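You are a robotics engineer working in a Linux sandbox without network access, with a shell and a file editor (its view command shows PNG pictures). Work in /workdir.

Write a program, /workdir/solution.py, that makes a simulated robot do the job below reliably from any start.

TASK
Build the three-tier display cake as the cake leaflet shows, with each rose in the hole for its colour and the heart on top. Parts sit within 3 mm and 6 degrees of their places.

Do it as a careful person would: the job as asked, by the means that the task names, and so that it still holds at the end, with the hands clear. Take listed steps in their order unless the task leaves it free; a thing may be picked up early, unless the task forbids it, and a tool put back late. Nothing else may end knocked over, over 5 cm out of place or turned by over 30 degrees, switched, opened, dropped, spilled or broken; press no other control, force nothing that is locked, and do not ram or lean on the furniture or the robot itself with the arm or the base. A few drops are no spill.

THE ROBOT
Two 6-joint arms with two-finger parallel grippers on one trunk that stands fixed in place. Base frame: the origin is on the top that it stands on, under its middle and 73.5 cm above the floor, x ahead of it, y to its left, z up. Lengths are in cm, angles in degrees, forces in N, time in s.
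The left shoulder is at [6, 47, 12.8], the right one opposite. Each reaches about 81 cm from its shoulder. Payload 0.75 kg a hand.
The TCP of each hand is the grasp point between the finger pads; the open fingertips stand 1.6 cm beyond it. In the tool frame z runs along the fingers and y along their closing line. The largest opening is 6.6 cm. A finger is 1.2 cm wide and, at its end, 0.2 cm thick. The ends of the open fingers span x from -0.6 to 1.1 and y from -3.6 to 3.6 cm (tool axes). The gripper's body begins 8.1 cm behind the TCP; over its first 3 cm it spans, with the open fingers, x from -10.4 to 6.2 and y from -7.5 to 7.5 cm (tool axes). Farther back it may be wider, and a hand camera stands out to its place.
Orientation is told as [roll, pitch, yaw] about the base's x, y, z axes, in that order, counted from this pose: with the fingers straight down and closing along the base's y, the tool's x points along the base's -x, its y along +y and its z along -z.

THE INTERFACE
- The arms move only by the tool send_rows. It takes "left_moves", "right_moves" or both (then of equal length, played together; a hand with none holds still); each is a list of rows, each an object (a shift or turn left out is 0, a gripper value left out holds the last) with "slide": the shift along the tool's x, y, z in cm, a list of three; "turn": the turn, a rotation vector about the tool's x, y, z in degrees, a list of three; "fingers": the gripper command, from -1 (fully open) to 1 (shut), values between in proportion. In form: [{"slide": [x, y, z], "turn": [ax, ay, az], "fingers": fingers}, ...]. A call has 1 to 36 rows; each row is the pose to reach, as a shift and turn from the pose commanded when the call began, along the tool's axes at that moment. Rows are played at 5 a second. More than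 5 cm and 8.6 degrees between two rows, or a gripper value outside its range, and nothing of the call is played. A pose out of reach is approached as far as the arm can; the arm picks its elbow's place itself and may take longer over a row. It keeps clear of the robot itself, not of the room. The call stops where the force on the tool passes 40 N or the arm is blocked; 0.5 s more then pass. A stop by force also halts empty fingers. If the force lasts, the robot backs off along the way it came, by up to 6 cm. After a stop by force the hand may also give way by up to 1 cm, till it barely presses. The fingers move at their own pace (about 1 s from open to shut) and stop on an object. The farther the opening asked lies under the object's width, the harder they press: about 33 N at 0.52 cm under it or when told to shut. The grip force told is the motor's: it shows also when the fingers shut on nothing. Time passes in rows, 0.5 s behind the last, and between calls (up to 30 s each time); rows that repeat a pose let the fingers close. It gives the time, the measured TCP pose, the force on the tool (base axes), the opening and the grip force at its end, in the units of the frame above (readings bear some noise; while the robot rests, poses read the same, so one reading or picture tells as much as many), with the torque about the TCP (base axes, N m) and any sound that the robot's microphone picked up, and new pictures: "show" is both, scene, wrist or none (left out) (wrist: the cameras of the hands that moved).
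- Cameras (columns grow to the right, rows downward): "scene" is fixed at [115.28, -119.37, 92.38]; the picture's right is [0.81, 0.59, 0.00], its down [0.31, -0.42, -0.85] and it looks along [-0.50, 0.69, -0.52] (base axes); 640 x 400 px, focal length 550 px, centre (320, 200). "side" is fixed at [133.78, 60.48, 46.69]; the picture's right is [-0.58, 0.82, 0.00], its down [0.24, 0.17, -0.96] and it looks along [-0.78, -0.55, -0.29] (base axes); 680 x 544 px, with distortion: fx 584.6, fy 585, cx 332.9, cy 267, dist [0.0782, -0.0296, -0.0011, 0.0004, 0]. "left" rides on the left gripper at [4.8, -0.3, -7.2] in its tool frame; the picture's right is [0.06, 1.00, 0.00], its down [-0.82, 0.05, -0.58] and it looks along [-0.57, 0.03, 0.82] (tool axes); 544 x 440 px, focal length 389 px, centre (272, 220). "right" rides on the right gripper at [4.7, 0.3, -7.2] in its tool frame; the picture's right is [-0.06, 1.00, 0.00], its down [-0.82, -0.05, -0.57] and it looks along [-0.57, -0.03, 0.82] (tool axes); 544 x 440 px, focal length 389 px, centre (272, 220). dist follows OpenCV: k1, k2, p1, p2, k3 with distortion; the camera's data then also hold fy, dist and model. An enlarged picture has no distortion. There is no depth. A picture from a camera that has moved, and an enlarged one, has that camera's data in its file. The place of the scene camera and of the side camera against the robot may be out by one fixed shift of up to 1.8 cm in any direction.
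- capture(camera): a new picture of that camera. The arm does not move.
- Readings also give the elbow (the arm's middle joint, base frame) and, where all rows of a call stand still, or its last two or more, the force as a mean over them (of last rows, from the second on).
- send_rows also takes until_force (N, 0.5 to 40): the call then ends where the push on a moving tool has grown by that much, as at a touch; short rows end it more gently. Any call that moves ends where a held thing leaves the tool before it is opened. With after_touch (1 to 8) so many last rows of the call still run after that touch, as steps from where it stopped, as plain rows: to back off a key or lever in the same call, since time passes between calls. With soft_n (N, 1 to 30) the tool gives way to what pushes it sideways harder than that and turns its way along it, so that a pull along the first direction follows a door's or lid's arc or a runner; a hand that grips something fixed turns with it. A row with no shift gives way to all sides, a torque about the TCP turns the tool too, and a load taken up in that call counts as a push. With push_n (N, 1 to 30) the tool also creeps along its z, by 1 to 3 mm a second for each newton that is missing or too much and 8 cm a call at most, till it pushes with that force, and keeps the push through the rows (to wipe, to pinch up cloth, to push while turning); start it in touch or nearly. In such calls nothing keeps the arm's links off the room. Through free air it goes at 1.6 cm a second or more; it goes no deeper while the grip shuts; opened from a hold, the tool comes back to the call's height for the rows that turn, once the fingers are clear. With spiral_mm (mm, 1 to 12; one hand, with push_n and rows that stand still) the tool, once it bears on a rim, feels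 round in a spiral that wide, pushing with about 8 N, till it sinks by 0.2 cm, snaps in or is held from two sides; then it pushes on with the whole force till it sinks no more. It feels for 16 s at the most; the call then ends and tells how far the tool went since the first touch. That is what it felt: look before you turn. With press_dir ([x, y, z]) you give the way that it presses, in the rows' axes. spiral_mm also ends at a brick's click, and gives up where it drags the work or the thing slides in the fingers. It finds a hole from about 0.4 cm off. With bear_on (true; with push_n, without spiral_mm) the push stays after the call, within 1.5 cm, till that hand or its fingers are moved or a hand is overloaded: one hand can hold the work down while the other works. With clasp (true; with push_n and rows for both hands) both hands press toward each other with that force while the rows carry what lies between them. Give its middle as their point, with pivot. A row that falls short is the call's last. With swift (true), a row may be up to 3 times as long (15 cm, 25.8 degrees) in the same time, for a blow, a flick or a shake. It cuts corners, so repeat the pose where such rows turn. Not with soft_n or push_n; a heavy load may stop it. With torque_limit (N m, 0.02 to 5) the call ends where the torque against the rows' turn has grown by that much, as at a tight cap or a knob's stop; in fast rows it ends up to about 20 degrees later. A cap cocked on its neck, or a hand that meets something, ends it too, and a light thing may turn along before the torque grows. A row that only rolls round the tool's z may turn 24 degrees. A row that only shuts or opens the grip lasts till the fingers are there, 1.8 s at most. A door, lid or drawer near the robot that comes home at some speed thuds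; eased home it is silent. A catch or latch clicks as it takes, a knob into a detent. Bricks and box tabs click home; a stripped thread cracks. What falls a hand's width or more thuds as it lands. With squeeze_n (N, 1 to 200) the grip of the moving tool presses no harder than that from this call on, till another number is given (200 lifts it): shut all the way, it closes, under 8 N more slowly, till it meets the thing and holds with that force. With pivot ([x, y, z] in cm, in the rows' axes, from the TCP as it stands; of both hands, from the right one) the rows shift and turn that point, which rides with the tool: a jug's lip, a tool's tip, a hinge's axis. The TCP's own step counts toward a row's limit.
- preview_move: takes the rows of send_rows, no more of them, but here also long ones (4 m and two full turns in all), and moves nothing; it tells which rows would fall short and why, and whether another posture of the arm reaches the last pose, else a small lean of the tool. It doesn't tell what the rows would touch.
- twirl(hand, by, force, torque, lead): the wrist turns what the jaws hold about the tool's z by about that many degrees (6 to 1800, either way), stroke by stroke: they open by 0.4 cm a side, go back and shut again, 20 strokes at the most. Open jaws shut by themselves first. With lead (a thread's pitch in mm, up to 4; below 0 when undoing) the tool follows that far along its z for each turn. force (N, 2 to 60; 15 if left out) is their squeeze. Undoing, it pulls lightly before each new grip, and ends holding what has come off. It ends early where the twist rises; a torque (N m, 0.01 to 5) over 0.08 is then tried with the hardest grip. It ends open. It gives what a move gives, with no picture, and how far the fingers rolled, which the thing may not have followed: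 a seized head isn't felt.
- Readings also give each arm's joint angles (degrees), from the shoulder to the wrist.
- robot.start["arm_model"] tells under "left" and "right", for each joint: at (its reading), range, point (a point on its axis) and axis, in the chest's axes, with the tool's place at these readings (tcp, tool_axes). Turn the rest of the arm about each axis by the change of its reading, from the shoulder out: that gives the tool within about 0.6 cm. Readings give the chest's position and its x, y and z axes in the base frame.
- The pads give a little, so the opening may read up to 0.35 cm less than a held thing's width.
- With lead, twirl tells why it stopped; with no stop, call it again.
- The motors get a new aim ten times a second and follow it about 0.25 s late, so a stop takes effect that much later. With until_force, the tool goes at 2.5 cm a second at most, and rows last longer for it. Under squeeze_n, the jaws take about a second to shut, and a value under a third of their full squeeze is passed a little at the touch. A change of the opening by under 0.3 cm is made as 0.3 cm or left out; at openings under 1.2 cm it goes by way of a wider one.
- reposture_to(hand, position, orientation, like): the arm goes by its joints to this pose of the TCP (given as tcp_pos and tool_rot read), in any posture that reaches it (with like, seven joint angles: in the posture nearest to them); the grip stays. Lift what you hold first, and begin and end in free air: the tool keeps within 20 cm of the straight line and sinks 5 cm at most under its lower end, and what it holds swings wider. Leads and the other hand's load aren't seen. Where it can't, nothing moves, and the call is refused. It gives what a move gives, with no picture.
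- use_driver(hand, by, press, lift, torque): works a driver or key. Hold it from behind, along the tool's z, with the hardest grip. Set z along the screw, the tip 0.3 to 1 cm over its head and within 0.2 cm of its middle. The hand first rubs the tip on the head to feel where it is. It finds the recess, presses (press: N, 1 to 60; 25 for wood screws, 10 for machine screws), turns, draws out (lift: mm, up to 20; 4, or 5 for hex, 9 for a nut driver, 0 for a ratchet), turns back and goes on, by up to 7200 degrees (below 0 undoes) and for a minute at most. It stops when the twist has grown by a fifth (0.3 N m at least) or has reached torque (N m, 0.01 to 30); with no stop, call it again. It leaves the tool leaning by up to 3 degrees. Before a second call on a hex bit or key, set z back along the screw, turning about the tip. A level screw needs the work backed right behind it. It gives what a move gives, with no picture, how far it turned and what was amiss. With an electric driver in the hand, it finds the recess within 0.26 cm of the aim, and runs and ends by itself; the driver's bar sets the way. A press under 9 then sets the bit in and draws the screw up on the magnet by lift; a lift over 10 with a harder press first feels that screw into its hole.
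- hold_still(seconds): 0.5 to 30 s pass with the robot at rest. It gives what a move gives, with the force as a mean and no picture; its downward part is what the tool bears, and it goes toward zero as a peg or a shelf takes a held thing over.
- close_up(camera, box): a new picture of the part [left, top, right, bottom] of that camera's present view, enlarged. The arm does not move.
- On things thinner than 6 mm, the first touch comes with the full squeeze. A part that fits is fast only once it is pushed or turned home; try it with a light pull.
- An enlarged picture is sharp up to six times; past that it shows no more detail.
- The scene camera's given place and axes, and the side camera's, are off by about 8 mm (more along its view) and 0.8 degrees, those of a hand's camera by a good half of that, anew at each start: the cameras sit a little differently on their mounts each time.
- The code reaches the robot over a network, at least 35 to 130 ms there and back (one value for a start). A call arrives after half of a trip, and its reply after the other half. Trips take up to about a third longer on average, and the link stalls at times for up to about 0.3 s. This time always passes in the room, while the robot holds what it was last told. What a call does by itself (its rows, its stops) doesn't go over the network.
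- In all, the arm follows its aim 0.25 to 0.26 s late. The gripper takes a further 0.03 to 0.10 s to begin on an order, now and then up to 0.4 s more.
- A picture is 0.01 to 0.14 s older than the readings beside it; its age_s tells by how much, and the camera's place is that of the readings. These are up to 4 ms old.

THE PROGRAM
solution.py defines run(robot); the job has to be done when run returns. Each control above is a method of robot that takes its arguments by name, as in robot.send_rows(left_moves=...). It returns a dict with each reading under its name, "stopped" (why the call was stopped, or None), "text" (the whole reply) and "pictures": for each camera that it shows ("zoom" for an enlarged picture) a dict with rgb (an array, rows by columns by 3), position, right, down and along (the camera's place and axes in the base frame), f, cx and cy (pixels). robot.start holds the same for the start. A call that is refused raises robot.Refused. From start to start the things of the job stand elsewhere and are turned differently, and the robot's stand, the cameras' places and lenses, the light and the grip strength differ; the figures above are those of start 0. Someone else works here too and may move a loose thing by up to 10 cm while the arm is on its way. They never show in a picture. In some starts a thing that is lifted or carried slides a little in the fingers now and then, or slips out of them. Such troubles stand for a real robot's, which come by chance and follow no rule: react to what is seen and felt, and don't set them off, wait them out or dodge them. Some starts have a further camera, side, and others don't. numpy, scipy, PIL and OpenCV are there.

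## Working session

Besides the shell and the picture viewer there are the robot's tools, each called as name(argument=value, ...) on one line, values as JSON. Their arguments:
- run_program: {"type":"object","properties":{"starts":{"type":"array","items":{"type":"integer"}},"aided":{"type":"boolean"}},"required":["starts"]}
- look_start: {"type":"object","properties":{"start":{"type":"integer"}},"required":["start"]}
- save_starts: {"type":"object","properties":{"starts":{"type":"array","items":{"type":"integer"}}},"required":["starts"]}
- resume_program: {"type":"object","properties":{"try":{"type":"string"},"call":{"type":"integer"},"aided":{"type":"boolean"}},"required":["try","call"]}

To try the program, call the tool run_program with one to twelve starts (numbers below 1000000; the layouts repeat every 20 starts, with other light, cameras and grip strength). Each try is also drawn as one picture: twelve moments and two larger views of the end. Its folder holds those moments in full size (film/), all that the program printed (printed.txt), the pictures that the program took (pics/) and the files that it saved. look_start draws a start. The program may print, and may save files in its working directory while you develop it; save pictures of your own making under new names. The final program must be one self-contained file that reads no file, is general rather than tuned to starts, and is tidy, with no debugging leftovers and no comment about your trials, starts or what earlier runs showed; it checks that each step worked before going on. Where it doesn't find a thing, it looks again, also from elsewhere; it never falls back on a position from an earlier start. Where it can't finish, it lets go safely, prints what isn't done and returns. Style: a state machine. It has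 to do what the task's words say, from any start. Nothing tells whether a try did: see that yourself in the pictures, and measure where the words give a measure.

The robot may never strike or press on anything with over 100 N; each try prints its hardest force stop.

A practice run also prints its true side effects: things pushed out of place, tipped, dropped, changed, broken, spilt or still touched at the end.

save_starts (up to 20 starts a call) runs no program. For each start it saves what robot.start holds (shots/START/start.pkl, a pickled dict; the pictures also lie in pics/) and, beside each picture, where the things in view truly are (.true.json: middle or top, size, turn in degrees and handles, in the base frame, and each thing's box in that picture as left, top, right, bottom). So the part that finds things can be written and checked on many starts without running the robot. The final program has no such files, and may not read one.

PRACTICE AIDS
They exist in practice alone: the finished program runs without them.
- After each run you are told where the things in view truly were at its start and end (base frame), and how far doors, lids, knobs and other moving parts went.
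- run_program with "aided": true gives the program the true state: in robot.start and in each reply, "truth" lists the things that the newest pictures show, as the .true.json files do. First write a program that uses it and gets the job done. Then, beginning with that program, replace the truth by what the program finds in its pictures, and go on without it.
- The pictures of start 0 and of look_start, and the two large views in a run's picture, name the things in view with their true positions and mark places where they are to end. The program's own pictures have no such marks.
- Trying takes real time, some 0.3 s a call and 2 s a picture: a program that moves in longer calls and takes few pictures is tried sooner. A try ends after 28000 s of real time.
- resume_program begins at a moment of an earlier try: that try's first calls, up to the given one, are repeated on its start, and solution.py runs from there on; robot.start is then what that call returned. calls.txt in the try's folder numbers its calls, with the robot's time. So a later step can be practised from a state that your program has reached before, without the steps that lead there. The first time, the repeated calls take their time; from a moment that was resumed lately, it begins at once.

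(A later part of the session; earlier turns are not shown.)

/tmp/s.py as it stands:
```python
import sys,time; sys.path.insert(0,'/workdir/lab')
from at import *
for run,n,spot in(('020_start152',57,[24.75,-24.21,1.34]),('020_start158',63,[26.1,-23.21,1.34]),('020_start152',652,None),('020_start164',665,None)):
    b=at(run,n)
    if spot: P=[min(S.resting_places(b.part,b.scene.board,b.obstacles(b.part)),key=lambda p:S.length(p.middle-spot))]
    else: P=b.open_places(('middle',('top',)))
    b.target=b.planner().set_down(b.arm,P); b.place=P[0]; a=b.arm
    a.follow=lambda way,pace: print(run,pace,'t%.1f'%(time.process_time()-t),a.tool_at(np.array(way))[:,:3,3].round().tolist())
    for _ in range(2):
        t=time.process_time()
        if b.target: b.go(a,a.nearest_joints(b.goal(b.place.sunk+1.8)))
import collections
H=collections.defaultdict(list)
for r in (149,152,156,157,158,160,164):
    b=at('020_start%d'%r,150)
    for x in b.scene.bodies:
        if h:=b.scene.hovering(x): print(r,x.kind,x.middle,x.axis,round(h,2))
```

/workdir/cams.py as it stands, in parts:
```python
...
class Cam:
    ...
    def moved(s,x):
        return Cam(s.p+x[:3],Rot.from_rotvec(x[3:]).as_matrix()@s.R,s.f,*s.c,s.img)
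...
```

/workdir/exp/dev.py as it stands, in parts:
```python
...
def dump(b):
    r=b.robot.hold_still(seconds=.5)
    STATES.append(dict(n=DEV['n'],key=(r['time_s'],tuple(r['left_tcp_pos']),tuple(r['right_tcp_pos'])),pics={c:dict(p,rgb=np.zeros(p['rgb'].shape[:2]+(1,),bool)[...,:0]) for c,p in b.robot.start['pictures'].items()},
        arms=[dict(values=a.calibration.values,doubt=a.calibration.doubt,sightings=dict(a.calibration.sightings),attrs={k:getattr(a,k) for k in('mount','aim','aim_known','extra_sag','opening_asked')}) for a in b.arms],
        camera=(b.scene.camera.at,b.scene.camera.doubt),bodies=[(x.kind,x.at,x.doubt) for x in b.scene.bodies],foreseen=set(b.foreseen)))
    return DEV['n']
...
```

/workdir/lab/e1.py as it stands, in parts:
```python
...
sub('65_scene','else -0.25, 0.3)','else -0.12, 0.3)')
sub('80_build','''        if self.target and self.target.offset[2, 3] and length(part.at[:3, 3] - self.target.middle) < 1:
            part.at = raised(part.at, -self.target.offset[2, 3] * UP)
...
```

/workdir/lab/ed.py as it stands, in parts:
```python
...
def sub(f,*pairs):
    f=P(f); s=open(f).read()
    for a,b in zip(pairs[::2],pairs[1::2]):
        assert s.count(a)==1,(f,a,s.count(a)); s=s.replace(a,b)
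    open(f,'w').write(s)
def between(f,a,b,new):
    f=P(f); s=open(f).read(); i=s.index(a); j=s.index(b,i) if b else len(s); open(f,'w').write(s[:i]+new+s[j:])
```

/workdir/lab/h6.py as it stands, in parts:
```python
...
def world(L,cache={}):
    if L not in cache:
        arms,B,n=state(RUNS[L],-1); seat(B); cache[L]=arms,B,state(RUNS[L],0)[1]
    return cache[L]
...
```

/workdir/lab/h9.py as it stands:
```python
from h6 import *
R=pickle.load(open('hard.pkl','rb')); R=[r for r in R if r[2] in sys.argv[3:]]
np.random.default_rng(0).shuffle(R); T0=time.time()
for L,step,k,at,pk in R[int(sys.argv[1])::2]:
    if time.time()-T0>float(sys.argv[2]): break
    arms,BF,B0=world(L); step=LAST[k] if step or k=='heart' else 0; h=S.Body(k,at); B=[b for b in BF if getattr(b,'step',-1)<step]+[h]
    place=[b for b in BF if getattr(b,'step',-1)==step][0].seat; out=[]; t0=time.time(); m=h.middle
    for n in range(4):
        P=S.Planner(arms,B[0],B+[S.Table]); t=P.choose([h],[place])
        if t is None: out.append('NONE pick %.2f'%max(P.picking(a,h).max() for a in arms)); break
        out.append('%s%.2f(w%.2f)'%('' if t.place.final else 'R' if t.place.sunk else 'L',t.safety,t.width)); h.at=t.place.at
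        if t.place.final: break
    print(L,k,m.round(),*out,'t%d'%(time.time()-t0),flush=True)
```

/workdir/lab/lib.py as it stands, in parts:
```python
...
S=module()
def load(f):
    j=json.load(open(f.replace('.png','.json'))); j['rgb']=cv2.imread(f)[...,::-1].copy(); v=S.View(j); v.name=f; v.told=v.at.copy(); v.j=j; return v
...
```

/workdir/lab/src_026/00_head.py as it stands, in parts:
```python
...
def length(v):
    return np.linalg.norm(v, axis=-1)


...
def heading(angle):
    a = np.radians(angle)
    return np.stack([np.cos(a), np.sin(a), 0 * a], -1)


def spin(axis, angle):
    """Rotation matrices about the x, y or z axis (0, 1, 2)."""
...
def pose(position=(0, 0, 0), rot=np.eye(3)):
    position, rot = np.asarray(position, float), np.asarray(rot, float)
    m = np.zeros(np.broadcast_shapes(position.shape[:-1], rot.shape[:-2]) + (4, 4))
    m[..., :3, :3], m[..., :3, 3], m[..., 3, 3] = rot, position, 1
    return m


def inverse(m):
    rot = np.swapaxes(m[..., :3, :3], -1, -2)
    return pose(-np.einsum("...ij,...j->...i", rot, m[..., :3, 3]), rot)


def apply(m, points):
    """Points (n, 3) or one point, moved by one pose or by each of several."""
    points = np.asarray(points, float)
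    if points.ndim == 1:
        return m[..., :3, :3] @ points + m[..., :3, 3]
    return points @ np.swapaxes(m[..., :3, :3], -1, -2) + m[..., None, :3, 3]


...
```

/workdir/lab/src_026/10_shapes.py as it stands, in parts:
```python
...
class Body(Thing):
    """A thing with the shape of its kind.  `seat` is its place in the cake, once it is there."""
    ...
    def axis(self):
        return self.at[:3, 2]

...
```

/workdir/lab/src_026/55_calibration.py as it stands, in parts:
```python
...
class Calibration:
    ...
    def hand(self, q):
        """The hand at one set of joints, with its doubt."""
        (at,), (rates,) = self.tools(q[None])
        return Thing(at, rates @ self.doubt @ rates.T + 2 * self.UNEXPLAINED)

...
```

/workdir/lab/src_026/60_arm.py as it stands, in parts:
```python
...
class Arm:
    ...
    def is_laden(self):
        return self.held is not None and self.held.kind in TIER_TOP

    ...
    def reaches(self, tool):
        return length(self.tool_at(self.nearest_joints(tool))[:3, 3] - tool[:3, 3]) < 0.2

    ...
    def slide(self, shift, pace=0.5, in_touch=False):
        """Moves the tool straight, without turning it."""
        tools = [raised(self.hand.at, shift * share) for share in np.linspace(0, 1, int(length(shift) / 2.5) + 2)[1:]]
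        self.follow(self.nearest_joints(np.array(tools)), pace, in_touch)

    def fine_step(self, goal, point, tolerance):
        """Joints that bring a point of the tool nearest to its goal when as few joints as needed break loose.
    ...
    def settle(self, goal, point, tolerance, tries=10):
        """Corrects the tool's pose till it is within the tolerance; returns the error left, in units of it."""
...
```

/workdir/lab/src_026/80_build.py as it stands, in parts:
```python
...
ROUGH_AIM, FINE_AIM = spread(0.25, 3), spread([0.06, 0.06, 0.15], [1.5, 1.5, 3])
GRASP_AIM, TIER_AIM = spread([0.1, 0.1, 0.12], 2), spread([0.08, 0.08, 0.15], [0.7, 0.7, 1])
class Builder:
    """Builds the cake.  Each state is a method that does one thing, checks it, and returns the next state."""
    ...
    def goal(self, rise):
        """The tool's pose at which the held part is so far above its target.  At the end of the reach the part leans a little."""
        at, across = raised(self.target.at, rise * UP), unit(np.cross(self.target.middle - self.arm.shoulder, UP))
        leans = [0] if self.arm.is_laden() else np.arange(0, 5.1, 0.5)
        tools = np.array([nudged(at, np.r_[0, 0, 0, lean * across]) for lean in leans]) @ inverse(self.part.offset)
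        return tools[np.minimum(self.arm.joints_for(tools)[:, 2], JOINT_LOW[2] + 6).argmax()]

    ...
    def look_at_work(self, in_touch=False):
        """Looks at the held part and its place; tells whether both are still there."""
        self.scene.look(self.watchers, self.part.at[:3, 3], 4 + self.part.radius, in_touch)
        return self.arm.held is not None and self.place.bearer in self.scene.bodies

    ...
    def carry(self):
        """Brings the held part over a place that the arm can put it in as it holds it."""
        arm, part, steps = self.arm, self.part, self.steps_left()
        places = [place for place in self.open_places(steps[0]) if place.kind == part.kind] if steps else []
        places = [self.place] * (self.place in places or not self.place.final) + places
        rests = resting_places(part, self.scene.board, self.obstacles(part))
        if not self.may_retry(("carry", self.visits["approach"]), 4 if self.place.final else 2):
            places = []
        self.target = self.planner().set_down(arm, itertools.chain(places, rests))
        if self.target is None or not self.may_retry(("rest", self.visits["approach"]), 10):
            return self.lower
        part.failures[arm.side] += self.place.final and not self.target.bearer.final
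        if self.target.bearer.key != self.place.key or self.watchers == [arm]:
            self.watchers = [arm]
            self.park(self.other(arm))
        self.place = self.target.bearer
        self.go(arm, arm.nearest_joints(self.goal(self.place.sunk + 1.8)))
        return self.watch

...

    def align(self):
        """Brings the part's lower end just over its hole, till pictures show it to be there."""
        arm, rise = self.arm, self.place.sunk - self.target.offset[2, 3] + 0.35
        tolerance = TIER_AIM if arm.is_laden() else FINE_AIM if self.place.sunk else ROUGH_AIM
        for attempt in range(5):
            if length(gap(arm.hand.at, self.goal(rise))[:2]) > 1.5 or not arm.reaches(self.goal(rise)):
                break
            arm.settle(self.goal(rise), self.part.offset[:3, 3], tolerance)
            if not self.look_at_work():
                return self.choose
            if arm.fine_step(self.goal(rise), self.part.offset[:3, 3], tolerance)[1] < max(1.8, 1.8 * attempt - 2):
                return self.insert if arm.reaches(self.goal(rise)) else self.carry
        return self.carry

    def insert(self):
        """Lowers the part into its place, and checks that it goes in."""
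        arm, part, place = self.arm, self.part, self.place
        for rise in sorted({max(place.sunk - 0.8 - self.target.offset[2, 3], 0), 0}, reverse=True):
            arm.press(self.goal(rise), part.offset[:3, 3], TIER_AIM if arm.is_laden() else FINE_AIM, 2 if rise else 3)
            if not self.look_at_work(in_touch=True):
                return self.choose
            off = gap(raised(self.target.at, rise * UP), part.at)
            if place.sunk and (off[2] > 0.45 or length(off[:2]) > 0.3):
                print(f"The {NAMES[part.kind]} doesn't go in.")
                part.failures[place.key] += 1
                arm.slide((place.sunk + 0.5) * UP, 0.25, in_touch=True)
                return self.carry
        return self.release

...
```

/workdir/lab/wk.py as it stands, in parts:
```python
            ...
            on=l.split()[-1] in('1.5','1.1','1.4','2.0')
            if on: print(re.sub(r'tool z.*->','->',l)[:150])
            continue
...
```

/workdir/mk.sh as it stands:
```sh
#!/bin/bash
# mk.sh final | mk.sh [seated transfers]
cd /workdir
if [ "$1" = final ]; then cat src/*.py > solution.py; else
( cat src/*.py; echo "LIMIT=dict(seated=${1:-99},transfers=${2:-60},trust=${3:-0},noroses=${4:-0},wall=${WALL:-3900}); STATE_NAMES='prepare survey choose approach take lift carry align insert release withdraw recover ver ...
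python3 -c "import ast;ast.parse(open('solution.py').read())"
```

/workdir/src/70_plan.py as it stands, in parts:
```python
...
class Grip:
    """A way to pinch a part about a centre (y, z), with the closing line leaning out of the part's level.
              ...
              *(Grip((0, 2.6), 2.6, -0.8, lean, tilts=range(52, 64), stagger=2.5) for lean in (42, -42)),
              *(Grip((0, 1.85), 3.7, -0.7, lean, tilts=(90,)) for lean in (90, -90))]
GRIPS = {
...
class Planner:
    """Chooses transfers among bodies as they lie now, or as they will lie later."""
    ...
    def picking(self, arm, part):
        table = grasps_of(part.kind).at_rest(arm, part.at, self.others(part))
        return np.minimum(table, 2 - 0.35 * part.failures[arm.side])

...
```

```bash
cd /workdir/lab && cat lib.py | head -12 | cut -c1-160; cat ed.py; python3 - <<'E'
from ed import *
sub('70_plan',"""              *(Grip((0, 1.85), 3.7, -0.7, lean, tilts=(90,)) for lean in (90, -90))]""",
"""              *(Grip((0, 1.85), 3.7, -0.7, lean, tilts=(90,)) for lean in (90, -90)),
              Grip((0, 0.85), 0.56, short=0.2, tilts=FOOT_TILTS, trust=0.2)]""")
E
cat > k5.py <<'E'
from h6 import *
R=[r for f in sys.argv[1:] for r in pickle.load(open('/tmp/k4_%s.pkl'%f,'rb')) if r[4]<.1]; left=[]
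for L,step,k,at,pk in R:
    arms,BF,B0=world(L); h=S.Body(k,at); B=[b for b in BF if getattr(b,'step',-1)<step]+[h]
    P=S.Planner(arms,B[0],B+[S.Table]); pk2=max(P.picking(a,h).max() for a in arms)
    if pk2<.02: left.append((k,S.apply(S.inverse(B[0].at),h.middle).round(1),h.axis))
print(len(R),len(left))
for x in left[:60]: print(*x)
pickle.dump(R,open('hard2.pkl','wb'))
E
python3 k5.py 1 2
```

```text
import os
os.environ.setdefault('OPENBLAS_NUM_THREADS','1')
import sys,types,glob,json,pickle,numpy as np,cv2
sys.path.insert(0,'/workdir/lab')
np.set_printoptions(linewidth=200,suppress=True,precision=2)
def module(pat='/workdir/src/*.py'):
    S=types.ModuleType('sol'); sys.modules['sol']=S
    for f in sorted(glob.glob(pat)): exec(compile(open(f).read(),f,'exec'),S.__dict__)
    return S
S=module()
def load(f):
    j=json.load(open(f.replace('.png','.json'))); j['rgb']=cv2.imread(f)[...,::-1].copy(); v=S.View(j); v.name=f; v.told=v.at.copy(); v.j=j; return v
import os
def P(f): return f if os.path.exists(f) else '/workdir/src/%s.py'%f
def sub(f,*pairs):
    f=P(f); s=open(f).read()
    for a,b in zip(pairs[::2],pairs[1::2]):
        assert s.count(a)==1,(f,a,s.count(a)); s=s.replace(a,b)
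    open(f,'w').write(s)
def between(f,a,b,new):
    f=P(f); s=open(f).read(); i=s.index(a); j=s.index(b,i) if b else len(s); open(f,'w').write(s[:i]+new+s[j:])
321 63
yellow [ -3.4 -21.    2.1] [-0.07 -0.89  0.44]
red [ -3.7 -24.4   2.1] [ 0.17 -0.87  0.46]
red [ -3.6 -30.6   2.1] [0.14 0.9  0.41]
red [ -3.2 -30.1   2.1] [-0.36 -0.84  0.41]
red [ 9.8 28.7  2.1] [0.23 0.88 0.42]
yellow [ -3.6 -27.1   2.1] [ 0.17 -0.89  0.43]
yellow [ -3.8 -21.8   2.1] [ 0.22 -0.87  0.43]
yellow [ -3.2 -22.6   2.1] [-0.16 -0.89  0.43]
yellow [ -3.2 -25.8   2.2] [-0.16  0.91  0.38]
yellow [ -3.5 -30.8   2.1] [-0.12  0.89  0.44]
yellow [  2.4 -22.    2.1] [ 0.06 -0.9   0.44]
red [ -3.4 -23.2   2.1] [-0.11  0.9   0.42]
red [ -3.7 -26.    2.1] [0.15 0.89 0.44]
yellow [ -3.5 -23.1   2.1] [-0.1   0.9   0.43]
red [ -3.9 -22.9   2.2] [0.2  0.93 0.3 ]
yellow [ -3.2 -29.4   2.1] [-0.28 -0.87  0.41]
red [ -3.9 -27.8   2.1] [0.22 0.88 0.42]
yellow [ -3.  -31.7   2.4] [-0.34  0.93  0.15]
yellow [ 15.  -31.6   2.1] [0.06 0.91 0.41]
yellow [ -3.5 -26.2   2.1] [-0.04  0.91  0.42]
red [ 14.8 -27.2   2.3] [ 0.32 -0.93  0.16]
red [ -3.5 -23.5   2.1] [-0.07  0.89  0.46]
red [ -3.3 -25.2   2.1] [-0.16  0.89  0.43]
yellow [ 15.  -30.    2.1] [ 0.1  -0.9   0.42]
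yellow [ -3.4 -24.8   2.1] [-0.15 -0.88  0.44]
red [  2.3 -27.4   2.1] [ 0.02 -0.9   0.44]
yellow [ -3.5 -32.5   2.1] [-0.02  0.91  0.42]
yellow [ -3.1 -26.    2.1] [-0.24 -0.88  0.41]
yellow [ -3.7 -30.    2.1] [0.01 0.9  0.44]
yellow [ -3.5 -25.1   2.2] [-0.05  0.96  0.28]
yellow [ -3.6 -29.8   2.1] [ 0.03 -0.9   0.43]
red [ -3.5 -28.4   2.2] [ 0.11 -0.92  0.38]
yellow [  2.1 -30.    2.1] [0.2  0.87 0.45]
red [ -3.1 -32.6   2.3] [-0.28 -0.94  0.21]
red [ -3.7 -31.4   2.1] [0.05 0.9  0.44]
pillar [ -3.7 -28.8   2.2] [-0.1  -1.   -0.01]
pillar [ -3.1 -30.5   2.2] [-0.05  1.   -0.  ]
heart [10.3 24.7  2.5] [0.25 0.95 0.18]
pillar [ -3.8 -28.5   2.2] [ 0.08 -1.    0.01]
pillar [ -3.7 -31.9   2.2] [ 0.18 -0.98 -0.  ]
pillar [ -3.8 -23.9   2.2] [ 0.1  -1.   -0.01]
pillar [ 14.9 -33.3   2.2] [-0.15 -0.99  0.  ]
pillar [ -3.6 -26.2   2.2] [ 0.14 -0.99  0.  ]
pillar [ -3.3 -24.4   2.2] [-0.11  0.99  0.02]
pillar [ -3.7 -26.2   2.2] [0.18 0.98 0.  ]
pillar [ 13.2 -18.7   2.2] [-0.99 -0.11  0.  ]
pillar [ -3.6 -27.    2.2] [ 0.19 -0.98  0.01]
pillar [ -3.4 -28.    2.2] [-0.11  0.99  0.02]
pillar [ -3.8 -31.6   2.2] [0.12 0.99 0.  ]
pillar [ -3.3 -27.1   2.2] [-0.14 -0.99 -0.01]
pillar [ -3.4 -23.8   2.3] [-0.11  0.99  0.05]
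pillar [ -3.9 -22.8   2.2] [ 0.06 -1.    0.03]
pillar [ -3.3 -30.5   2.2] [-0.14 -0.99  0.01]
pillar [ -3.8 -32.8   2.2] [ 0.05 -1.   -0.  ]
pillar [ -3.9 -25.7   2.2] [0.09 1.   0.01]
pillar [ -3.  -27.6   2.2] [-0.    1.    0.02]
pillar [ -3.9 -29.8   2.2] [0.08 1.   0.  ]
pillar [ -3.2 -25.1   2.2] [-0.1  -0.99 -0.  ]
pillar [ -3.7 -29.    2.2] [ 0.1  1.  -0. ]
pillar [ -3.3 -23.2   2.2] [-0.22  0.97  0.  ]
```

```bash
cd /workdir/lab && sed "s/hard.pkl/hard2.pkl/" h9.py > k6.py && (python3 k6.py 0 300 red > /tmp/o1 2>&1 & python3 k6.py 1 300 yellow > /tmp/o2 2>&1; wait); cat /tmp/o1 /tmp/o2 | wc -l; cat /tmp/o1 /tmp/o2 | grep NONE | cut -c1-90; cat /tmp/o1 /tmp/o2 | grep -v NONE | shuf -n 14 --random-source=k6.py | cut -c1-110
```

```text
128
2 red [ 44. -20.   3.] NONE pick 0.40 t0
16 red [ 64. -22.   3.] NONE pick 0.40 t0
4 red [ 40. -33.   2.] NONE pick -0.01 t0
8 red [ 40. -28.   2.] NONE pick 0.02 t0
7 red [ 42. -35.   2.] NONE pick 0.03 t0
13 red [54. 28.  3.] NONE pick 0.40 t0
9 red [ 47. -23.   2.] NONE pick 0.14 t0
4 red [54. 27.  2.] NONE pick -0.00 t0
19 red [ 59. -31.   3.] NONE pick 0.40 t0
4 red [ 40. -28.   3.] NONE pick 0.40 t0
5 red [54. 29.  3.] NONE pick 0.40 t0
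14 red [ 43. -25.   2.] NONE pick -0.00 t0
11 red [ 46. -20.   3.] NONE pick 0.40 t0
16 red [ 64. -27.   2.] NONE pick 0.04 t0
17 red [ 57. -31.   3.] NONE pick 0.40 t0
4 red [ 53. -22.   3.] NONE pick 0.40 t0
1 red [ 42. -29.   2.] NONE pick -0.01 t0
0 red [ 47. -23.   3.] NONE pick 0.40 t0
10 red [ 42. -23.   2.] NONE pick -0.00 t0
19 red [ 47. -32.   3.] NONE pick 0.40 t0
9 red [ 46. -18.   2.] NONE pick 0.07 t0
0 red [ 41. -31.   2.] NONE pick -0.00 t0
4 red [ 47. -22.   2.] NONE pick 0.09 t0
5 red [ 35. -24.   3.] NONE pick 0.40 t0
16 red [ 46. -21.   3.] NONE pick 0.40 t0
11 red [ 40. -34.   2.] NONE pick 0.08 t0
12 red [ 57. -21.   3.] NONE pick 0.40 t0
14 red [ 57. -24.   2.] NONE pick 0.11 t0
15 red [ 49. -31.   3.] NONE pick 0.40 t0
3 red [ 44. -24.   2.] NONE pick -0.00 t0
13 red [ 40. -34.   2.] NONE pick -0.00 t0
17 red [ 52. -22.   3.] NONE pick 0.40 t0
3 red [ 51. -29.   3.] NONE pick 0.40 t0
5 red [ 53. -25.   3.] NONE pick 0.40 t0
10 yellow [ 43. -22.   2.] NONE pick 0.01 t0
13 yellow [49. 29.  3.] NONE pick 0.40 t0
6 yellow [ 48. -33.   3.] NONE pick 0.40 t0
18 yellow [54. 25.  3.] NONE pick 0.40 t0
17 yellow [ 44. -18.   2.] NONE pick 0.10 t0
13 yellow [ 47. -36.   3.] NONE pick 0.40 t0
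15 yellow [ 61. -32.   2.] NONE pick -0.00 t0
13 yellow [ 47. -26.   2.] NONE pick 0.04 t0
17 yellow [ 45. -29.   2.] NONE pick -0.00 t0
0 yellow [ 59. -26.   3.] NONE pick 0.40 t0
16 yellow [ 45. -29.   2.] NONE pick -0.00 t0
14 yellow [ 43. -20.   2.] NONE pick -0.00 t0
12 yellow [ 39. -20.   2.] NONE pick -0.00 t0
9 yellow [ 41. -22.   2.] NONE pick -0.00 t0
9 yellow [ 40. -31.   3.] NONE pick 0.40 t0
13 yellow [ 35. -26.   3.] NONE pick 0.40 t0
6 yellow [ 41. -25.   2.] NONE pick -0.01 t0
11 yellow [ 59. -32.   2.] NONE pick -0.01 t0
16 yellow [ 64. -17.   3.] NONE pick 0.40 t0
13 yellow [ 40. -33.   2.] NONE pick -0.00 t0
0 red [61. 31.  3.] L0.40(w0.56) 1.27(w2.60) t1
1 red [ 55. -34.   3.] L0.40(w0.56) 1.14(w2.60) t3
12 red [ 57. -22.   3.] L0.36(w0.56) 1.47(w2.60) t4
15 yellow [61. 23.  3.] L0.35(w0.56) 1.18(w2.60) t0
10 yellow [56. 25.  3.] L0.40(w0.56) 1.55(w2.60) t2
18 yellow [ 40. -29.   3.] L0.40(w0.56) 1.38(w2.60) t1
18 yellow [ 47. -25.   3.] L0.36(w0.56) 1.38(w2.60) t1
5 yellow [49. 25.  3.] L0.40(w0.56) 1.02(w2.60) t2
14 yellow [ 44. -33.   3.] L0.37(w0.56) 1.14(w2.60) t4
15 yellow [56. 27.  2.] L0.06(w0.56) 1.29(w2.60) t3
1 yellow [63. 27.  3.] L0.40(w0.56) 1.09(w2.60) t2
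13 yellow [ 46. -36.   3.] L0.40(w0.56) 1.38(w2.60) t1
18 yellow [ 53. -34.   3.] L0.40(w0.56) 1.38(w2.60) t1
19 yellow [ 41. -23.   3.] L0.32(w0.56) 0.91(w2.60) t8
```

```bash
cd /workdir/lab && sed -i "s/step=LAST\[k\] if step or k=='heart' else 0/step=LAST[k]/; s/if getattr(b,'step',-1)==step\]/if getattr(b,'step',-1)==step and b.kind==k]/" k6.py && (python3 k6.py 0 400 red > /tmp/o1 2>&1 & python3 k6.py 1 400 yellow > /tmp/o2 2>&1; wait); cat /tmp/o1 /tmp/o2 | wc -l; cat /tmp/o1 /tmp/o2 | grep NONE | grep -c "pick -0"; cat /tmp/o1 /tmp/o2 | grep NONE | grep -v "pick -0" | cut -c1-90;  cat /tmp/o1 /tmp/o2 | awk 'NF>9' | cut -c1-120 | head
```

```text
128
17
10 yellow [ 43. -22.   2.] NONE pick 0.01 t0
4 red [ 40. -33.   2.] NONE pick -0.01 t0
14 red [ 43. -25.   2.] NONE pick -0.00 t0
1 red [ 42. -29.   2.] NONE pick -0.01 t0
10 red [ 42. -23.   2.] NONE pick -0.00 t0
0 red [ 41. -31.   2.] NONE pick -0.00 t0
3 red [ 44. -24.   2.] NONE pick -0.00 t0
13 red [ 40. -34.   2.] NONE pick -0.00 t0
10 yellow [ 43. -22.   2.] NONE pick 0.01 t0
15 yellow [ 61. -32.   2.] NONE pick -0.00 t0
17 yellow [ 45. -29.   2.] NONE pick -0.00 t0
```

```bash
cd /workdir/lab && python3 - <<'E'
from ed import *
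between('80_build','    def align(self):','    def insert(self):','''    def align(self):
        """Brings the part's lower end just over its hole, till pictures show it to be there.  Long ways are left to `carry`."""
        arm, rise, spot = self.arm, self.place.sunk - self.target.offset[2, 3] + 0.35, self.place.middle
        tolerance = TIER_AIM if arm.is_laden() else FINE_AIM if self.place.sunk else ROUGH_AIM
        for attempt in range(5):
            way = gap(arm.hand.at, self.goal(rise))
            if length(way[:2]) > 1.5 or length(way[3:]) > (6 if arm.is_laden() else 15) or not arm.reaches(self.goal(rise)):
                break
            arm.settle(self.goal(rise), self.part.offset[:3, 3], tolerance)
            if not self.look_at_work():
                return self.choose
            if length(self.place.middle - spot) > 0.25:
                print(f"The place under the {NAMES[self.part.kind]} has moved.")
                arm.slide(1.5 * UP, 0.25, in_touch=True)
                return self.carry if self.look_at_work() else self.choose
            if arm.fine_step(self.goal(rise), self.part.offset[:3, 3], tolerance)[1] < max(1.8, 1.8 * attempt - 2):
                return self.insert if arm.reaches(self.goal(rise)) else self.carry
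        return self.carry

''')
sub('80_build','4 if self.place.final else 2','6 if arm.is_laden() else 4 if self.place.final else 2')
E
cat ../exp/weak.py; grep -n "def middle" -A3 ../src/*.py | head -12; grep -n "6 if arm.is_laden" ../src/80_build.py | awk '{print length($0)}'; awk '{ if (length($0)>m) m=length($0) } END {print m}' ../src/[0-8]*.py
```

```text
# test: the first hold on every lying pillar and heart is a weak one
_picking=Planner.picking; WEAK={}
def picking(s,arm,part):
    t=_picking(s,arm,part)
    if part.kind in('pillar','heart') and abs(part.axis[2])<.5:
        key=min(WEAK,key=lambda k:length(part.middle-k),default=None)
        if DEV['b'].visits['approach']==0 and (key is None or length(part.middle-key)>1.5):
            key=tuple(part.middle); WEAK[key]=1.45 if part.kind=='heart' else (1.5,1.15,2.0)[(len(WEAK)+int(part.middle[0]*100))%3]
        if key is not None and length(part.middle-key)<1.5:
            G=grasps_of(part.kind); w=np.where(G.widths[:,None]==WEAK[key],t,-1)
            if w.max()>.03 or t.max()<=0 or True: return w
    return t
Planner.picking=picking
../src/10_shapes.py:145:    def middle(self):
../src/10_shapes.py-146-        return self.at[:3, 3]
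../src/10_shapes.py-147-
../src/10_shapes.py-148-    def ride_on(self, bearer):
--
../src/10_shapes.py:167:    def middle(self):
../src/10_shapes.py-168-        return apply(self.at, self.shape.middle)
../src/10_shapes.py-169-
../src/10_shapes.py-170-    @property
125
128
140
```

```bash
cd /workdir && for r in runs/028_*; do echo $r $(grep -B3 "approach top" $r/trace.txt | grep -o "RESUME [0-9]*" | head -1); done; cat > exp/catch.py <<'E'

# test: the top tier's turn is wrong till it is watched, and then it is shoved into the pillars
_lift=Builder.lift; _watch=Builder.watch; _tbf=turn_by_feet; TEST=dict(blind=False,shoved=0,done=False)
def turn_by_feet(*a): return 0 if TEST['blind'] else _tbf(*a)
@functools.wraps(_lift)
def lift(b):
    s=_lift(b)
    if b.part.kind=='top' and not TEST['done']: TEST.update(blind=True,done=True); b.part.at=b.part.at@pose(rot=spin(2,-42))
    return s
@functools.wraps(_watch)
def watch(b): TEST['blind']=False; return _watch(b)
Builder.lift=lift; Builder.watch=watch; _settle=Arm.settle
def settle(a,*x,**k):
    e=_settle(a,*x,**k)
    if DEV['state']=='align' and a.held.kind=='top' and TEST['shoved']<2:
        TEST['shoved']+=1; print('   SHOVE'); m=DEV['b'].place.bearer
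        a.slide(-.7*UP,.25,in_touch=True); a.slide(m.at[:3,:3]@heading(120*TEST['shoved'])*.9,.25,in_touch=True)
    return e
Arm.settle=settle
E
cat > exp/stem.py <<'E'

# test: the first hold on every lying rose is by its stem
_picking=Planner.picking; WEAK={}
def picking(s,arm,part):
    t=_picking(s,arm,part)
    if part.kind in ROSES and abs(part.axis[2])<.8:
        key=min(WEAK,key=lambda k:length(part.middle-k),default=None)
        if DEV['b'].visits['approach']==0 and (key is None or length(part.middle-key)>1.5): key=tuple(part.middle); WEAK[key]=.56
        if key is not None and length(part.middle-key)<1.5:
            w=np.where(grasps_of(part.kind).widths[:,None]==.56,t,-1)
            if w.max()>.05: return w
    return t
Planner.picking=picking
E
WALL=4800 ./mk.sh 99 40 0 0 && cat exp/catch.py exp/stem.py >> solution.py
```

```text
runs/028_start310 RESUME 717
runs/028_start313 RESUME 711
runs/028_start314 RESUME 700
runs/028_start315 RESUME 598
runs/028_start316 RESUME 745
runs/028_start319 RESUME 697
runs/028_start322 RESUME 720
runs/028_start323 RESUME 701
```

run_program(starts=[349,348,352,355], aided=true)

```text
start 349: the program ran to its end; ended at 981 s after 730 calls; force stops 0; side effects: none; picture: runs/031_start349/film.png
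truly, at the start (base frame, cm): bottom tier middle [42.5, 2.5, 4.1], turned 90.0 degrees; pillar middle [32.2, -22.9, 4.5], turned -6.0 degrees; pillar middle [40.4, -19.7, 4.0], turned -101.0 degrees; pillar middle [32.7, -16.2, 4.5], turned -172.0 degrees; pillar middle [42.0, -35.3, 4.5], turned -88.0 degrees; pillar middle [31.9, -10.8, 4.5], turned -136.0 degrees; red rose middle [63.0, -11.1, 3.0], turned 20.0 degrees; red rose middle [59.8, -35.3, 3.0], turned 8.0 degrees; middle tier middle [40.7, 23.4, 4.9], turned 47.0 degrees; red rose middle [57.1, 19.6, 3.0], turned -136.0 degrees; pink rose middle [33.9, -35.1, 3.0], turned -137.0 degrees; pink rose middle [47.6, -35.4, 3.0], turned -130.0 degrees; pillar middle [51.1, -22.4, 4.5], turned -4.0 degrees; pink rose middle [61.3, 7.3, 3.0], turned 16.0 degrees; yellow rose middle [56.9, 10.3, 3.0], turned -95.0 degrees; yellow rose middle [62.2, -25.3, 3.0], turned 140.0 degrees
truly, at the end (base frame, cm): bottom tier middle [42.5, 2.5, 4.1], turned 90.0 degrees; pillar middle [37.9, 2.5, 8.5], turned -3.0 degrees; pillar middle [44.0, 5.1, 17.6], turned -48.0 degrees; pillar middle [44.8, 6.5, 8.5], turned 99.0 degrees; pillar middle [44.0, 0.1, 17.6], turned 37.0 degrees; pillar middle [39.6, 2.6, 17.6], turned 156.0 degrees; red rose middle [46.4, -4.1, 7.2], turned 57.0 degrees; red rose middle [46.4, 9.1, 7.2], turned 147.0 degrees; middle tier middle [42.5, 2.6, 14.7], turned -30.0 degrees; red rose middle [34.9, 2.5, 7.2], turned 166.0 degrees; pink rose middle [50.1, 2.5, 7.2], turned 3.0 degrees; pink rose middle [38.7, -4.1, 7.2], turned -132.0 degrees; pillar middle [44.8, -1.5, 8.5], turned 19.0 degrees; pink rose middle [38.8, 9.1, 7.2], turned 14.0 degrees; yellow rose middle [46.9,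 2.6, 16.3], turned -64.0 degrees; yellow rose middle [40.3, -1.2, 16.3], turned 164.0 degrees
seated 18 visits {'survey': 1, 'approach': 18, 'recover': 0} calls 730 cpu 173 MB 384

start 348: the program ran to its end; ended at 1066 s after 761 calls; force stops 0; side effects: none; picture: runs/031_start348/film.png
truly, at the start (base frame, cm): bottom tier middle [47.4, -5.1, 4.1], turned 32.0 degrees; pillar middle [60.1, -40.1, 4.5], turned 121.0 degrees; pillar middle [63.2, -22.3, 4.5], turned -167.0 degrees; pillar middle [40.4, -22.8, 4.0], turned -73.0 degrees; pillar middle [31.6, -24.1, 4.5], turned 18.0 degrees; pillar middle [53.1, -22.8, 4.5], turned 117.0 degrees; red rose middle [49.7, -41.1, 1.8], turned 10.0 degrees; red rose middle [42.9, -40.2, 3.0], turned -164.0 degrees; middle tier middle [38.5, 17.5, 4.9], turned 90.0 degrees; red rose middle [45.1, 27.8, 3.0], turned 145.0 degrees; pink rose middle [57.5, -25.5, 3.0], turned 164.0 degrees; pink rose middle [30.1, -28.7, 1.8], turned 164.0 degrees; pillar middle [36.3, -39.6, 4.5], turned -63.0 degrees; pink rose middle [53.4, 34.0, 3.0], turned 109.0 degrees; yellow rose middle [60.3, -31.8, 3.0], turned -96.0 degrees; yellow rose middle [64.8, -13.3, 1.8], turned -86.0 degrees
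truly, at the end (base frame, cm): bottom tier middle [47.4, -5.1, 4.1], turned 32.0 degrees; pillar middle [45.0, -1.2, 8.5], turned -177.0 degrees; pillar middle [52.0, -4.9, 8.5], turned -153.0 degrees; pillar middle [46.0, -2.6, 17.6], turned -27.0 degrees; pillar middle [46.2, -7.7, 17.6], turned 13.0 degrees; pillar middle [45.3, -9.2, 8.5], turned 139.0 degrees; red rose middle [43.9, -11.8, 7.2], turned 68.0 degrees; red rose middle [55.1, -4.8, 7.2], turned -53.0 degrees; middle tier middle [47.5, -5.1, 14.7], turned 32.0 degrees; red rose middle [43.4, 1.3, 7.2], turned 145.0 degrees; pink rose middle [39.8, -5.4, 7.2], turned -152.0 degrees; pink rose middle [51.5, -11.6, 7.2], turned 123.0 degrees; pillar middle [50.5, -5.0, 17.6], turned -96.0 degrees; pink rose middle [51.0, 1.6, 7.2], turned 131.0 degrees; yellow rose middle [43.1, -5.3, 16.3], turned -135.0 degrees; yellow rose middle [49.9, -8.8, 16.3], turned -58.0 degrees
seated 18 visits {'survey': 1, 'approach': 19, 'recover': 0} calls 761 cpu 175 MB 385

start 352: the program ran to its end; ended at 995 s after 756 calls; force stops 0; side effects: none; picture: runs/031_start352/film.png
truly, at the start (base frame, cm): bottom tier middle [42.5, 2.5, 4.1], turned 90.0 degrees; pillar middle [31.2, -31.1, 4.5], turned -29.0 degrees; pillar middle [47.6, -35.0, 4.5], turned -69.0 degrees; pillar middle [61.4, -25.8, 4.5], turned -1.0 degrees; pillar middle [63.6, -18.8, 4.5], turned 15.0 degrees; pillar middle [41.3, -34.0, 4.5], turned 22.0 degrees; red rose middle [62.0, -14.2, 3.0], turned -89.0 degrees; red rose middle [61.2, -33.4, 3.0], turned 165.0 degrees; middle tier middle [41.5, 23.6, 4.9], turned 92.0 degrees; red rose middle [59.7, 11.3, 3.0], turned -120.0 degrees; pink rose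 middle [32.6, -18.2, 3.0], turned 13.0 degrees; pink rose middle [51.5, -22.5, 2.9], turned -161.0 degrees; pillar middle [41.5, -12.8, 4.5], turned -84.0 degrees; pink rose middle [56.1, 35.4, 3.0], turned 82.0 degrees; yellow rose middle [52.2, -14.2, 3.0], turned 41.0 degrees; yellow rose middle [57.2, -9.4, 3.0], turned 176.0 degrees
truly, at the end (base frame, cm): bottom tier middle [42.5, 2.5, 4.1], turned 90.0 degrees; pillar middle [43.9, 0.0, 17.6], turned -29.0 degrees; pillar middle [44.8, 6.5, 8.5], turned -58.0 degrees; pillar middle [44.0, 5.0, 17.6], turned 101.0 degrees; pillar middle [44.8, -1.5, 8.5], turned 41.0 degrees; pillar middle [39.6, 2.5, 17.6], turned -43.0 degrees; red rose middle [34.9, 2.5, 7.2], turned -65.0 degrees; red rose middle [46.3, -4.0, 7.2], turned -136.0 degrees; middle tier middle [42.5, 2.5, 14.7], turned 90.0 degrees; red rose middle [46.3, 9.1, 7.2], turned -151.0 degrees; pink rose middle [38.7, -4.1, 7.2], turned -21.0 degrees; pink rose middle [50.1, 2.4, 7.2], turned -132.0 degrees; pillar middle [37.9, 2.5, 8.5], turned -64.0 degrees; pink rose middle [38.7, 9.0, 7.2], turned 69.0 degrees; yellow rose middle [40.3, -1.3, 16.3], turned 60.0 degrees; yellow rose middle [40.3, 6.3, 16.3], turned -154.0 degrees
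seated 18 visits {'survey': 1, 'approach': 20, 'recover': 0} calls 756 cpu 185 MB 386

start 355: the program ran to its end; ended at 1359 s after 969 calls; force stops 0; side effects: none; picture: runs/031_start355/film.png
truly, at the start (base frame, cm): bottom tier middle [53.3, -4.6, 4.1], turned -50.0 degrees; pillar middle [33.6, -9.9, 4.5], turned 141.0 degrees; pillar middle [31.6, -29.2, 3.3], turned 171.0 degrees; pillar middle [33.7, -20.3, 4.5], turned 67.0 degrees; pillar middle [30.1, -36.5, 1.4], turned 137.0 degrees; pillar middle [48.5, -37.8, 4.5], turned -71.0 degrees; red rose middle [54.2, -40.4, 1.8], turned -44.0 degrees; red rose middle [62.3, -30.9, 3.0], turned 104.0 degrees; middle tier middle [40.2, 18.0, 4.9], turned 90.0 degrees; red rose middle [64.0, 33.0, 3.0], turned -111.0 degrees; pink rose middle [63.1, -25.9, 3.0], turned 18.0 degrees; pink rose middle [63.0, -38.8, 3.0], turned -80.0 degrees; pillar middle [34.7, -3.5, 4.5], turned 51.0 degrees; pink rose middle [61.6, 28.0, 3.0], turned -130.0 degrees; yellow rose middle [46.8, -32.8, 2.3], turned -92.0 degrees; yellow rose middle [52.8, -34.9, 3.0], turned 14.0 degrees
truly, at the end (base frame, cm): bottom tier middle [53.3, -4.6, 4.1], turned -50.0 degrees; pillar middle [54.0, -7.5, 17.6], turned 122.0 degrees; pillar middle [55.7, -2.8, 17.6], turned -126.0 degrees; pillar middle [54.2, -9.2, 8.5], turned 20.0 degrees; pillar middle [50.7, -3.7, 17.6], turned -132.0 degrees; pillar middle [56.9, -1.7, 8.5], turned 0.0 degrees; red rose middle [59.2, 0.3, 7.2], turned -122.0 degrees; red rose middle [54.7, -12.1, 7.2], turned 127.0 degrees; middle tier middle [53.4, -4.6, 14.7], turned -50.0 degrees; red rose middle [46.1, -2.0, 7.2], turned -80.0 degrees; pink rose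 middle [47.6, -9.5, 7.2], turned 42.0 degrees; pink rose middle [60.5, -7.3, 7.2], turned -45.0 degrees; pillar middle [49.0, -3.0, 8.5], turned 78.0 degrees; pink rose middle [52.0, 2.8, 7.2], turned 158.0 degrees; yellow rose middle [50.1, -7.4, 16.3], turned 136.0 degrees; yellow rose middle [57.5, -6.1, 16.3], turned 28.0 degrees
seated 18 visits {'survey': 9, 'approach': 30, 'recover': 3} calls 969 cpu 269 MB 390
```

```bash
cd /workdir; for r in runs/031_*; do echo "== $r"; sed -n '/approach top/,/approach heart/p' $r/trace.txt | grep -v "^   look.*part a [0-9.]* d\[[^|]*$" | sed -E 's/ cpu[0-9]+//; s/look \[[0-9, ]*\].*to target/to/' | cut -c1-70 | tr '\n' ';' | sed 's/  */ /g' | cut -c1-1700; echo; done
```

```text
== runs/031_start348
[601 t844] approach top [31.9 38.25 3.49] axis [0.01 0.05 1. ] tool;[605 t852] take;[610 t859] lift; look [612, 613] l fit 0.59 hand 0.08/0.1 | part a 0.64 d[ 0.05 -0.0;[613 t861] choose;[613 t861] carry;[614 t866] watch; to [-0.2 0.07 1.64] tilt 0.3 yaw 34.8;[616 t866] align;[616 t866] carry;[617 t869] watch; to [ 0.11 -0.19 1.78] tilt 0.2 yaw -0.3;[619 t869] align; SHOVE; to [-0.34 0.49 0.01] tilt 0.3 yaw 0.4; SHOVE; to [-0.66 -0.71 0. ] tilt 0.2 yaw -0.4; to [-0.12 0.01 0.29] tilt 0.4 yaw 0.5;[642 t894] insert; to [-0.05 0. 0.08] tilt 0.4 yaw 0.7;[645 t896] release;[646 t900] withdraw; look [648, 649] l fit 0.71 hand 0.04/0.1 | part a 0.81 d[ 0.01 0. ;[650 t904] choose RESUME 650;The right arm takes a top tier to the cake.;[650 t904] approach top [39.76 13.41 4.54] axis [-0. 0. 1.] tool z ;[655 t916] take;[661 t925] lift; MISSED 662 [-0.01 -0.19 -0.81 -0.87 0.33 -0.16] q [ 62.79 38.39 ; look [664, 665] r fit 0.66 hand 0.08/0.2 | part a 0.68 d[0.07 0.03 ;[665 t928] choose;[665 t928] carry;[667 t935] watch; to [-0.09 -0.08 2.73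] tilt 0.4 yaw 3.2;[671 t939] align; to [ 0.05 -0.05 1.03] tilt 0.3 yaw 2.0; to [-0.05 -0. 1.06] tilt 1.2 yaw 0.4; to [0. 0.02 1.1 ] tilt 1.1 yaw 0.3;[697 t965] insert; to [ 0.11 -0.03 0.02] tilt 0.5 yaw 0.1;[701 t968] release;[702 t972] withdraw; look [704, 705, 706] r fit 0.70 hand 0.10/0.1 l fit 0.62 hand 0.01/;The top tier sits in its place.;[707 t977] choose RESUME 707;The left arm takes a heart to the cake.;[707 t977] approach heart [53.12 13.85 1.87] axis [-0.38 0.91 -0.13];

== runs/031_start349
[597 t812] approach top [32.21 40.19 3.82] axis [-0.12 0.26 0.96] t;[601 t821] take;[606 t827] lift; look [608, 609] l fit 0.07 hand 0.00/0.0 | part a 0.41 d[-0.08 0. ;[609 t829] choose;[609 t829] carry;[611 t839] watch; to [0.22 0.2 2.27] tilt 0.2 yaw -33.5;[615 t843] align;[615 t843] carry;[616 t848] watch; to [-0.35 0.03 2.51] tilt 0.6 yaw 0.6;[619 t848] align; SHOVE; to [ 0.59 -0.15 0.69] tilt 1.1 yaw -0.3; SHOVE; to [-0.05 0.44 0.19] tilt 1.5 yaw 0.2; to [-0.01 0.13 1.08] tilt 0.7 yaw 0.1; to [0.03 0.01 0.92] tilt 0.7 yaw -0.8;[652 t877] insert; to [0.01 0.01 0.12] tilt 0.4 yaw -1.3;[656 t880] release;[657 t883] withdraw; look [659, 660, 661] l fit 0.72 hand 0.05/0.1 r fit 0.62 hand 0.02/;The top tier sits in its place.;[662 t888] choose RESUME 662;The left arm takes a heart to the cake.;[662 t888] approach heart [61.53 34.45 1.89] axis [-0.7 -0.7 -0.12];

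== runs/031_start352
[640 t843] approach top [30.53 37.95 3.87] axis [-0.27 -0.06 0.96] t;[645 t853] take;[650 t860] lift; look [652, 653] l fit 0.52 hand 0.07/0.4 | part a 0.56 d[-0. 0.0;[653 t862] choose;[653 t862] carry;[655 t871] watch; to [-0.09 -0.15 2.43] tilt 0.3 yaw 40.3;[659 t875] align;[659 t875] carry;[660 t879] watch; to [0.09 0.18 2.29] tilt 0.5 yaw 1.8;[663 t879] align; SHOVE; to [ 0.53 -0.11 0.7 ] tilt 1.0 yaw 0.5; SHOVE; to [-0.1 0.37 0.26] tilt 1.5 yaw -0.4; to [-0.02 0.15 1.02] tilt 1.1 yaw 0.8; to [-0.02 0.05 1.09] tilt 0.3 yaw 1.1;[692 t905] insert; to [-0.01 0.05 0.06] tilt 0.4 yaw 0.4;[697 t908] release;[698 t912] withdraw; look [700, 701, 702] l fit 0.69 hand 0.09/0.1 r fit 0.68 hand 0.02/;The top tier sits in its place.;[703 t917] choose RESUME 703;The left arm takes a heart to the cake.;[703 t917] approach heart [54. 26.31 2.23] axis [-0.23 0.95 0.23];

== runs/031_start355
[763 t1082] approach top [44.73 37.87 4.1 ] axis [-0.15 0.21 0.97] ;[768 t1093] take;[773 t1100] lift; look [775, 776] l fit 0.50 hand 0.09/0.3 | part a 0.59 d[-0.06 0.0;[776 t1102] choose;[776 t1102] carry;[777 t1107] watch; to [-0.17 -0.11 1.68] tilt 0.4 yaw -0.5;[779 t1107] align; SHOVE; to [-0.17 0.81 -0.07] tilt 0.4 yaw -0.1; SHOVE; to [-0.16 -0.72 -0.06] tilt 0.3 yaw 0.7; to [0. 0.02 0.41] tilt 0.5 yaw 0.8;[801 t1129] insert; to [ 0.04 -0.02 0.27] tilt 0.8 yaw 0.1;[804 t1131] release;[805 t1134] withdraw; look [807, 808] l fit 0.54 hand 0.04/0.3 | part a 0.81 d[ 0. -0.0;[809 t1139] choose RESUME 809;The right arm takes a top tier to the cake.;[809 t1139] approach top [41.78 11.09 4.51] axis [-0. 0. 1.] tool z;[815 t1151] take;[821 t1159] lift; MISSED 822 [-0.09 -0.03 -0.81 -0.61 0.24 0.26] q [ 62.18 37.42 ; look [824, 825] r fit 0.66 hand 0.05/0.2 | part a 0.69 d[ 0.01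 -0.0;[825 t1163] choose;[825 t1163] carry;[826 t1168] watch; to [ 0.11 -0.3 2.49] tilt 0.5 yaw 39.5;[830 t1171] align;[830 t1171] carry;[832 t1181] watch; to [0.09 0.18 2. ] tilt 0.1 yaw -1.0;[834 t1181] align; to [-0.01 0.02 0.51] tilt 0.5 yaw -0.6;[840 t1187] insert; to [0.03 0.09 0.18] tilt 0.4 yaw -1.0;[843 t1189] release;[844 t1192] withdraw; look [846, 847] r fit 0.72 hand 0.02/0.1 | part a 0.80 d[-0.04 -0.0;[848 t1196] choose RESUME 848;The left arm takes a top tier to the cake.;[848 t1196] approach top [41.72 11.16 4.54] axis [-0. -0. 1.] tool z;[854 t1209] take;[859 t1216] lift; look [861, 862] l fit 0.44 hand 0.06/0.2 | part a 0.53 d[ 0.04 -0.0;[862 t1218] choose;[862 t1218] carry;[864 t1226] watch; to [-0.09 -0.01 2.3 ] tilt 0.6 yaw 1.9;[868 t1229] align; MISSED 878 [-0.1 0.1 0.94 -0.24 -0.
```

```bash
cd /workdir && grep -c "w 0.6" runs/031_*/trace.txt; grep -E "approach|STOP|In state|anew|stopped at|not sit|doesn|SOUND" runs/031_start355/trace.txt | sed -E 's/ cpu[0-9]+//; s/tool z.*->/->/; s/  */ /g' | cut -c1-150 | head -48
```

```text
runs/031_start348/trace.txt:0
runs/031_start349/trace.txt:1
runs/031_start352/trace.txt:2
runs/031_start355/trace.txt:9
[44 t77] approach yellow [ 47.65 -31.73 2.34] axis [-0.99 -0.01 0.11] -> [37.15 2.18 2.29] safety 0.12 w 0.6
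[48 t88] approach yellow [ 47.66 -31.71 2.38] axis [-1. 0.01 0.09] -> [37.15 2.18 2.29] safety 0.14 w 0.6
In state take: something holds the right hand up
[62 t107] approach yellow [ 47.65 -31.71 2.41] axis [-1. 0.01 0.07] -> [37.15 2.18 2.29] safety 0.16 w 0.6
The yellow rose has to be found anew.
[85 t138] approach yellow [ 47.65 -32.2 2.43] axis [-0.99 0.02 0.1 ] -> [37.15 2.18 2.29] safety 0.13 w 0.6
[89 t147] approach yellow [ 47.63 -32.21 2.4 ] axis [-1. 0.01 0.08] -> [37.15 2.18 2.29] safety 0.15 w 0.6
The yellow rose has to be found anew.
[112 t178] approach yellow [ 47.67 -31.76 2.35] axis [-0.98 0.03 0.18] -> [37.15 2.18 2.29] safety 0.09 w 0.6
[116 t187] approach yellow [ 47.65 -31.76 2.37] axis [-0.99 0.01 0.16] -> [37.15 2.18 2.29] safety 0.11 w 0.6
 STOP 134 stopped in row 8 (right hand): the held thing left the tool; the commanded pose is now the measured one
In state carry: the right arm: stopped in row 8 (right hand): the held thing left the tool; the commanded pose is now the measured one
The yellow rose has to be found anew.
[145 t225] approach yellow [ 47.8 -28.85 3.08] axis [-0.03 -0.06 -1. ] -> [ 41.33 -11.82 2.29] safety 0.37 w 0.6
[149 t240] approach yellow [ 47.81 -28.82 3.1 ] axis [-0.02 -0.03 -1. ] -> [ 41.33 -11.82 2.29] safety 0.40 w 0.6
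[176 t283] approach pillar [ 49.32 -36.76 4.45] axis [-0. -0. 1.] -> [57.48 -0.47 5.23] safety 2.00 w 1.8
[210 t334] approach pillar [35.27 -2.53 4.31] axis [-0.01 -0. 1. ] -> [49.62 -1.91 5.22] safety 2.00 w 1.8
[250 t386] approach pillar [ 34.39 -19.3 4.46] axis [0. 0.01 1. ] -> [54.8 -7.98 5.23] safety 2.00 w 1.8
[291 t441] approach red [ 54.91 -39.37 1.79] axis [0. 0.02 1. ] -> [59.73 1.48 5.36] safety 1.75 w 2.6
[327 t490] approach pink [ 63.87 -37.63 3.04] axis [0. 0.04 1. ] -> [61.11 -6.03 5.35] safety 1.53 w 2.6
[362 t536] approach pink [62.06 29.17 2.98] axis [-0.04 -0.02 1. ] -> [52.56 4.01 5.33] safety 1.90 w 2.6
[400 t585] approach red [64.47 34.24 2.99] axis [-0.06 -0.06 1. ] -> [46.79 -0.95 5.32] safety 1.90 w 2.6
[431 t627] approach red [ 63.04 -29.72 2.95] axis [-0.02 0.04 1. ] -> [ 55.35 -10.93 5.34] safety 1.90 w 2.6
[461 t667] approach pink [ 63.89 -24.66 3.02] axis [ 0. -0. 1.] -> [48.19 -8.4 5.32] safety 1.90 w 2.6
[489 t702] approach middle [40.7 19.54 4.62] axis [ 0. -0.01 1. ] -> [53.95 -3.46 11. ] safety 2.00 w 1.7
[531 t761] approach pillar [ 32.34 -28.24 3.25] axis [-0.01 0. 1. ] -> [56.12 -1.55 14.3 ] safety 2.00 w 1.8
The yellow rose has to be found anew.
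[572 t821] approach pillar [ 30.86 -35.55 1.38] axis [-0.99 -0.03 -0.16] -> [51.18 -2.51 14.31] safety 1.27 w 1.8
The yellow rose has to be found anew.
[615 t881] approach pillar [34.17 -8.85 4.37] axis [-0.01 0. 1. ] -> [54.44 -6.26 14.31] safety 2.00 w 1.8
The yellow rose has to be found anew.
[654 t935] approach yellow [ 53.61 -33.89 2.99] axis [0.04 0.08 1. ] -> [58.08 -4.91 14.45] safety 1.43 w 2.6
The yellow rose has to be found anew.
[688 t981] approach yellow [62.88 15.39 3.01] axis [-0.03 -0.02 1. ] -> [53.2 0.95 14.44] safety 1.90 w 2.6
[729 t1035] approach yellow [ 40.24 -10.19 2.22] axis [-0.86 0.49 0.16] -> [50.58 -6.27 14.43] safety 1.90 w 2.6
[763 t1082] approach top [44.73 37.87 4.1 ] axis [-0.15 0.21 0.97] -> [53.94 -3.4 20.1 ] safety 1.95 w 1.7
[809 t1139] approach top [41.78 11.09 4.51] axis [-0. 0. 1.] -> [53.88 -3.42 20.1 ] safety 2.00 w 1.7
[848 t1196] approach top [41.72 11.16 4.54] axis [-0. -0. 1.] -> [53.9 -3.46 20.09] safety 1.65 w 1.7
[899 t1261] approach heart [61.58 23.18 1.84] axis [ 0.96 0.24 -0.13] -> [54.08 -3.45 25.07] safety 0.70 w 4.5
 STOP 910 stopped in row 4 (left hand): the held thing left the tool; the commanded pose is now the measured one
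In state lift: the left arm: stopped in row 4 (left hand): the held thing left the tool; the commanded pose is now the measured one
The heart has to be found anew.
[922 t1293] approach heart [61.63 23.23 1.93] axis [ 0.97 0.23 -0.11] -> [54.1 -3.46 25.07] safety 1.15 w 4.5
```

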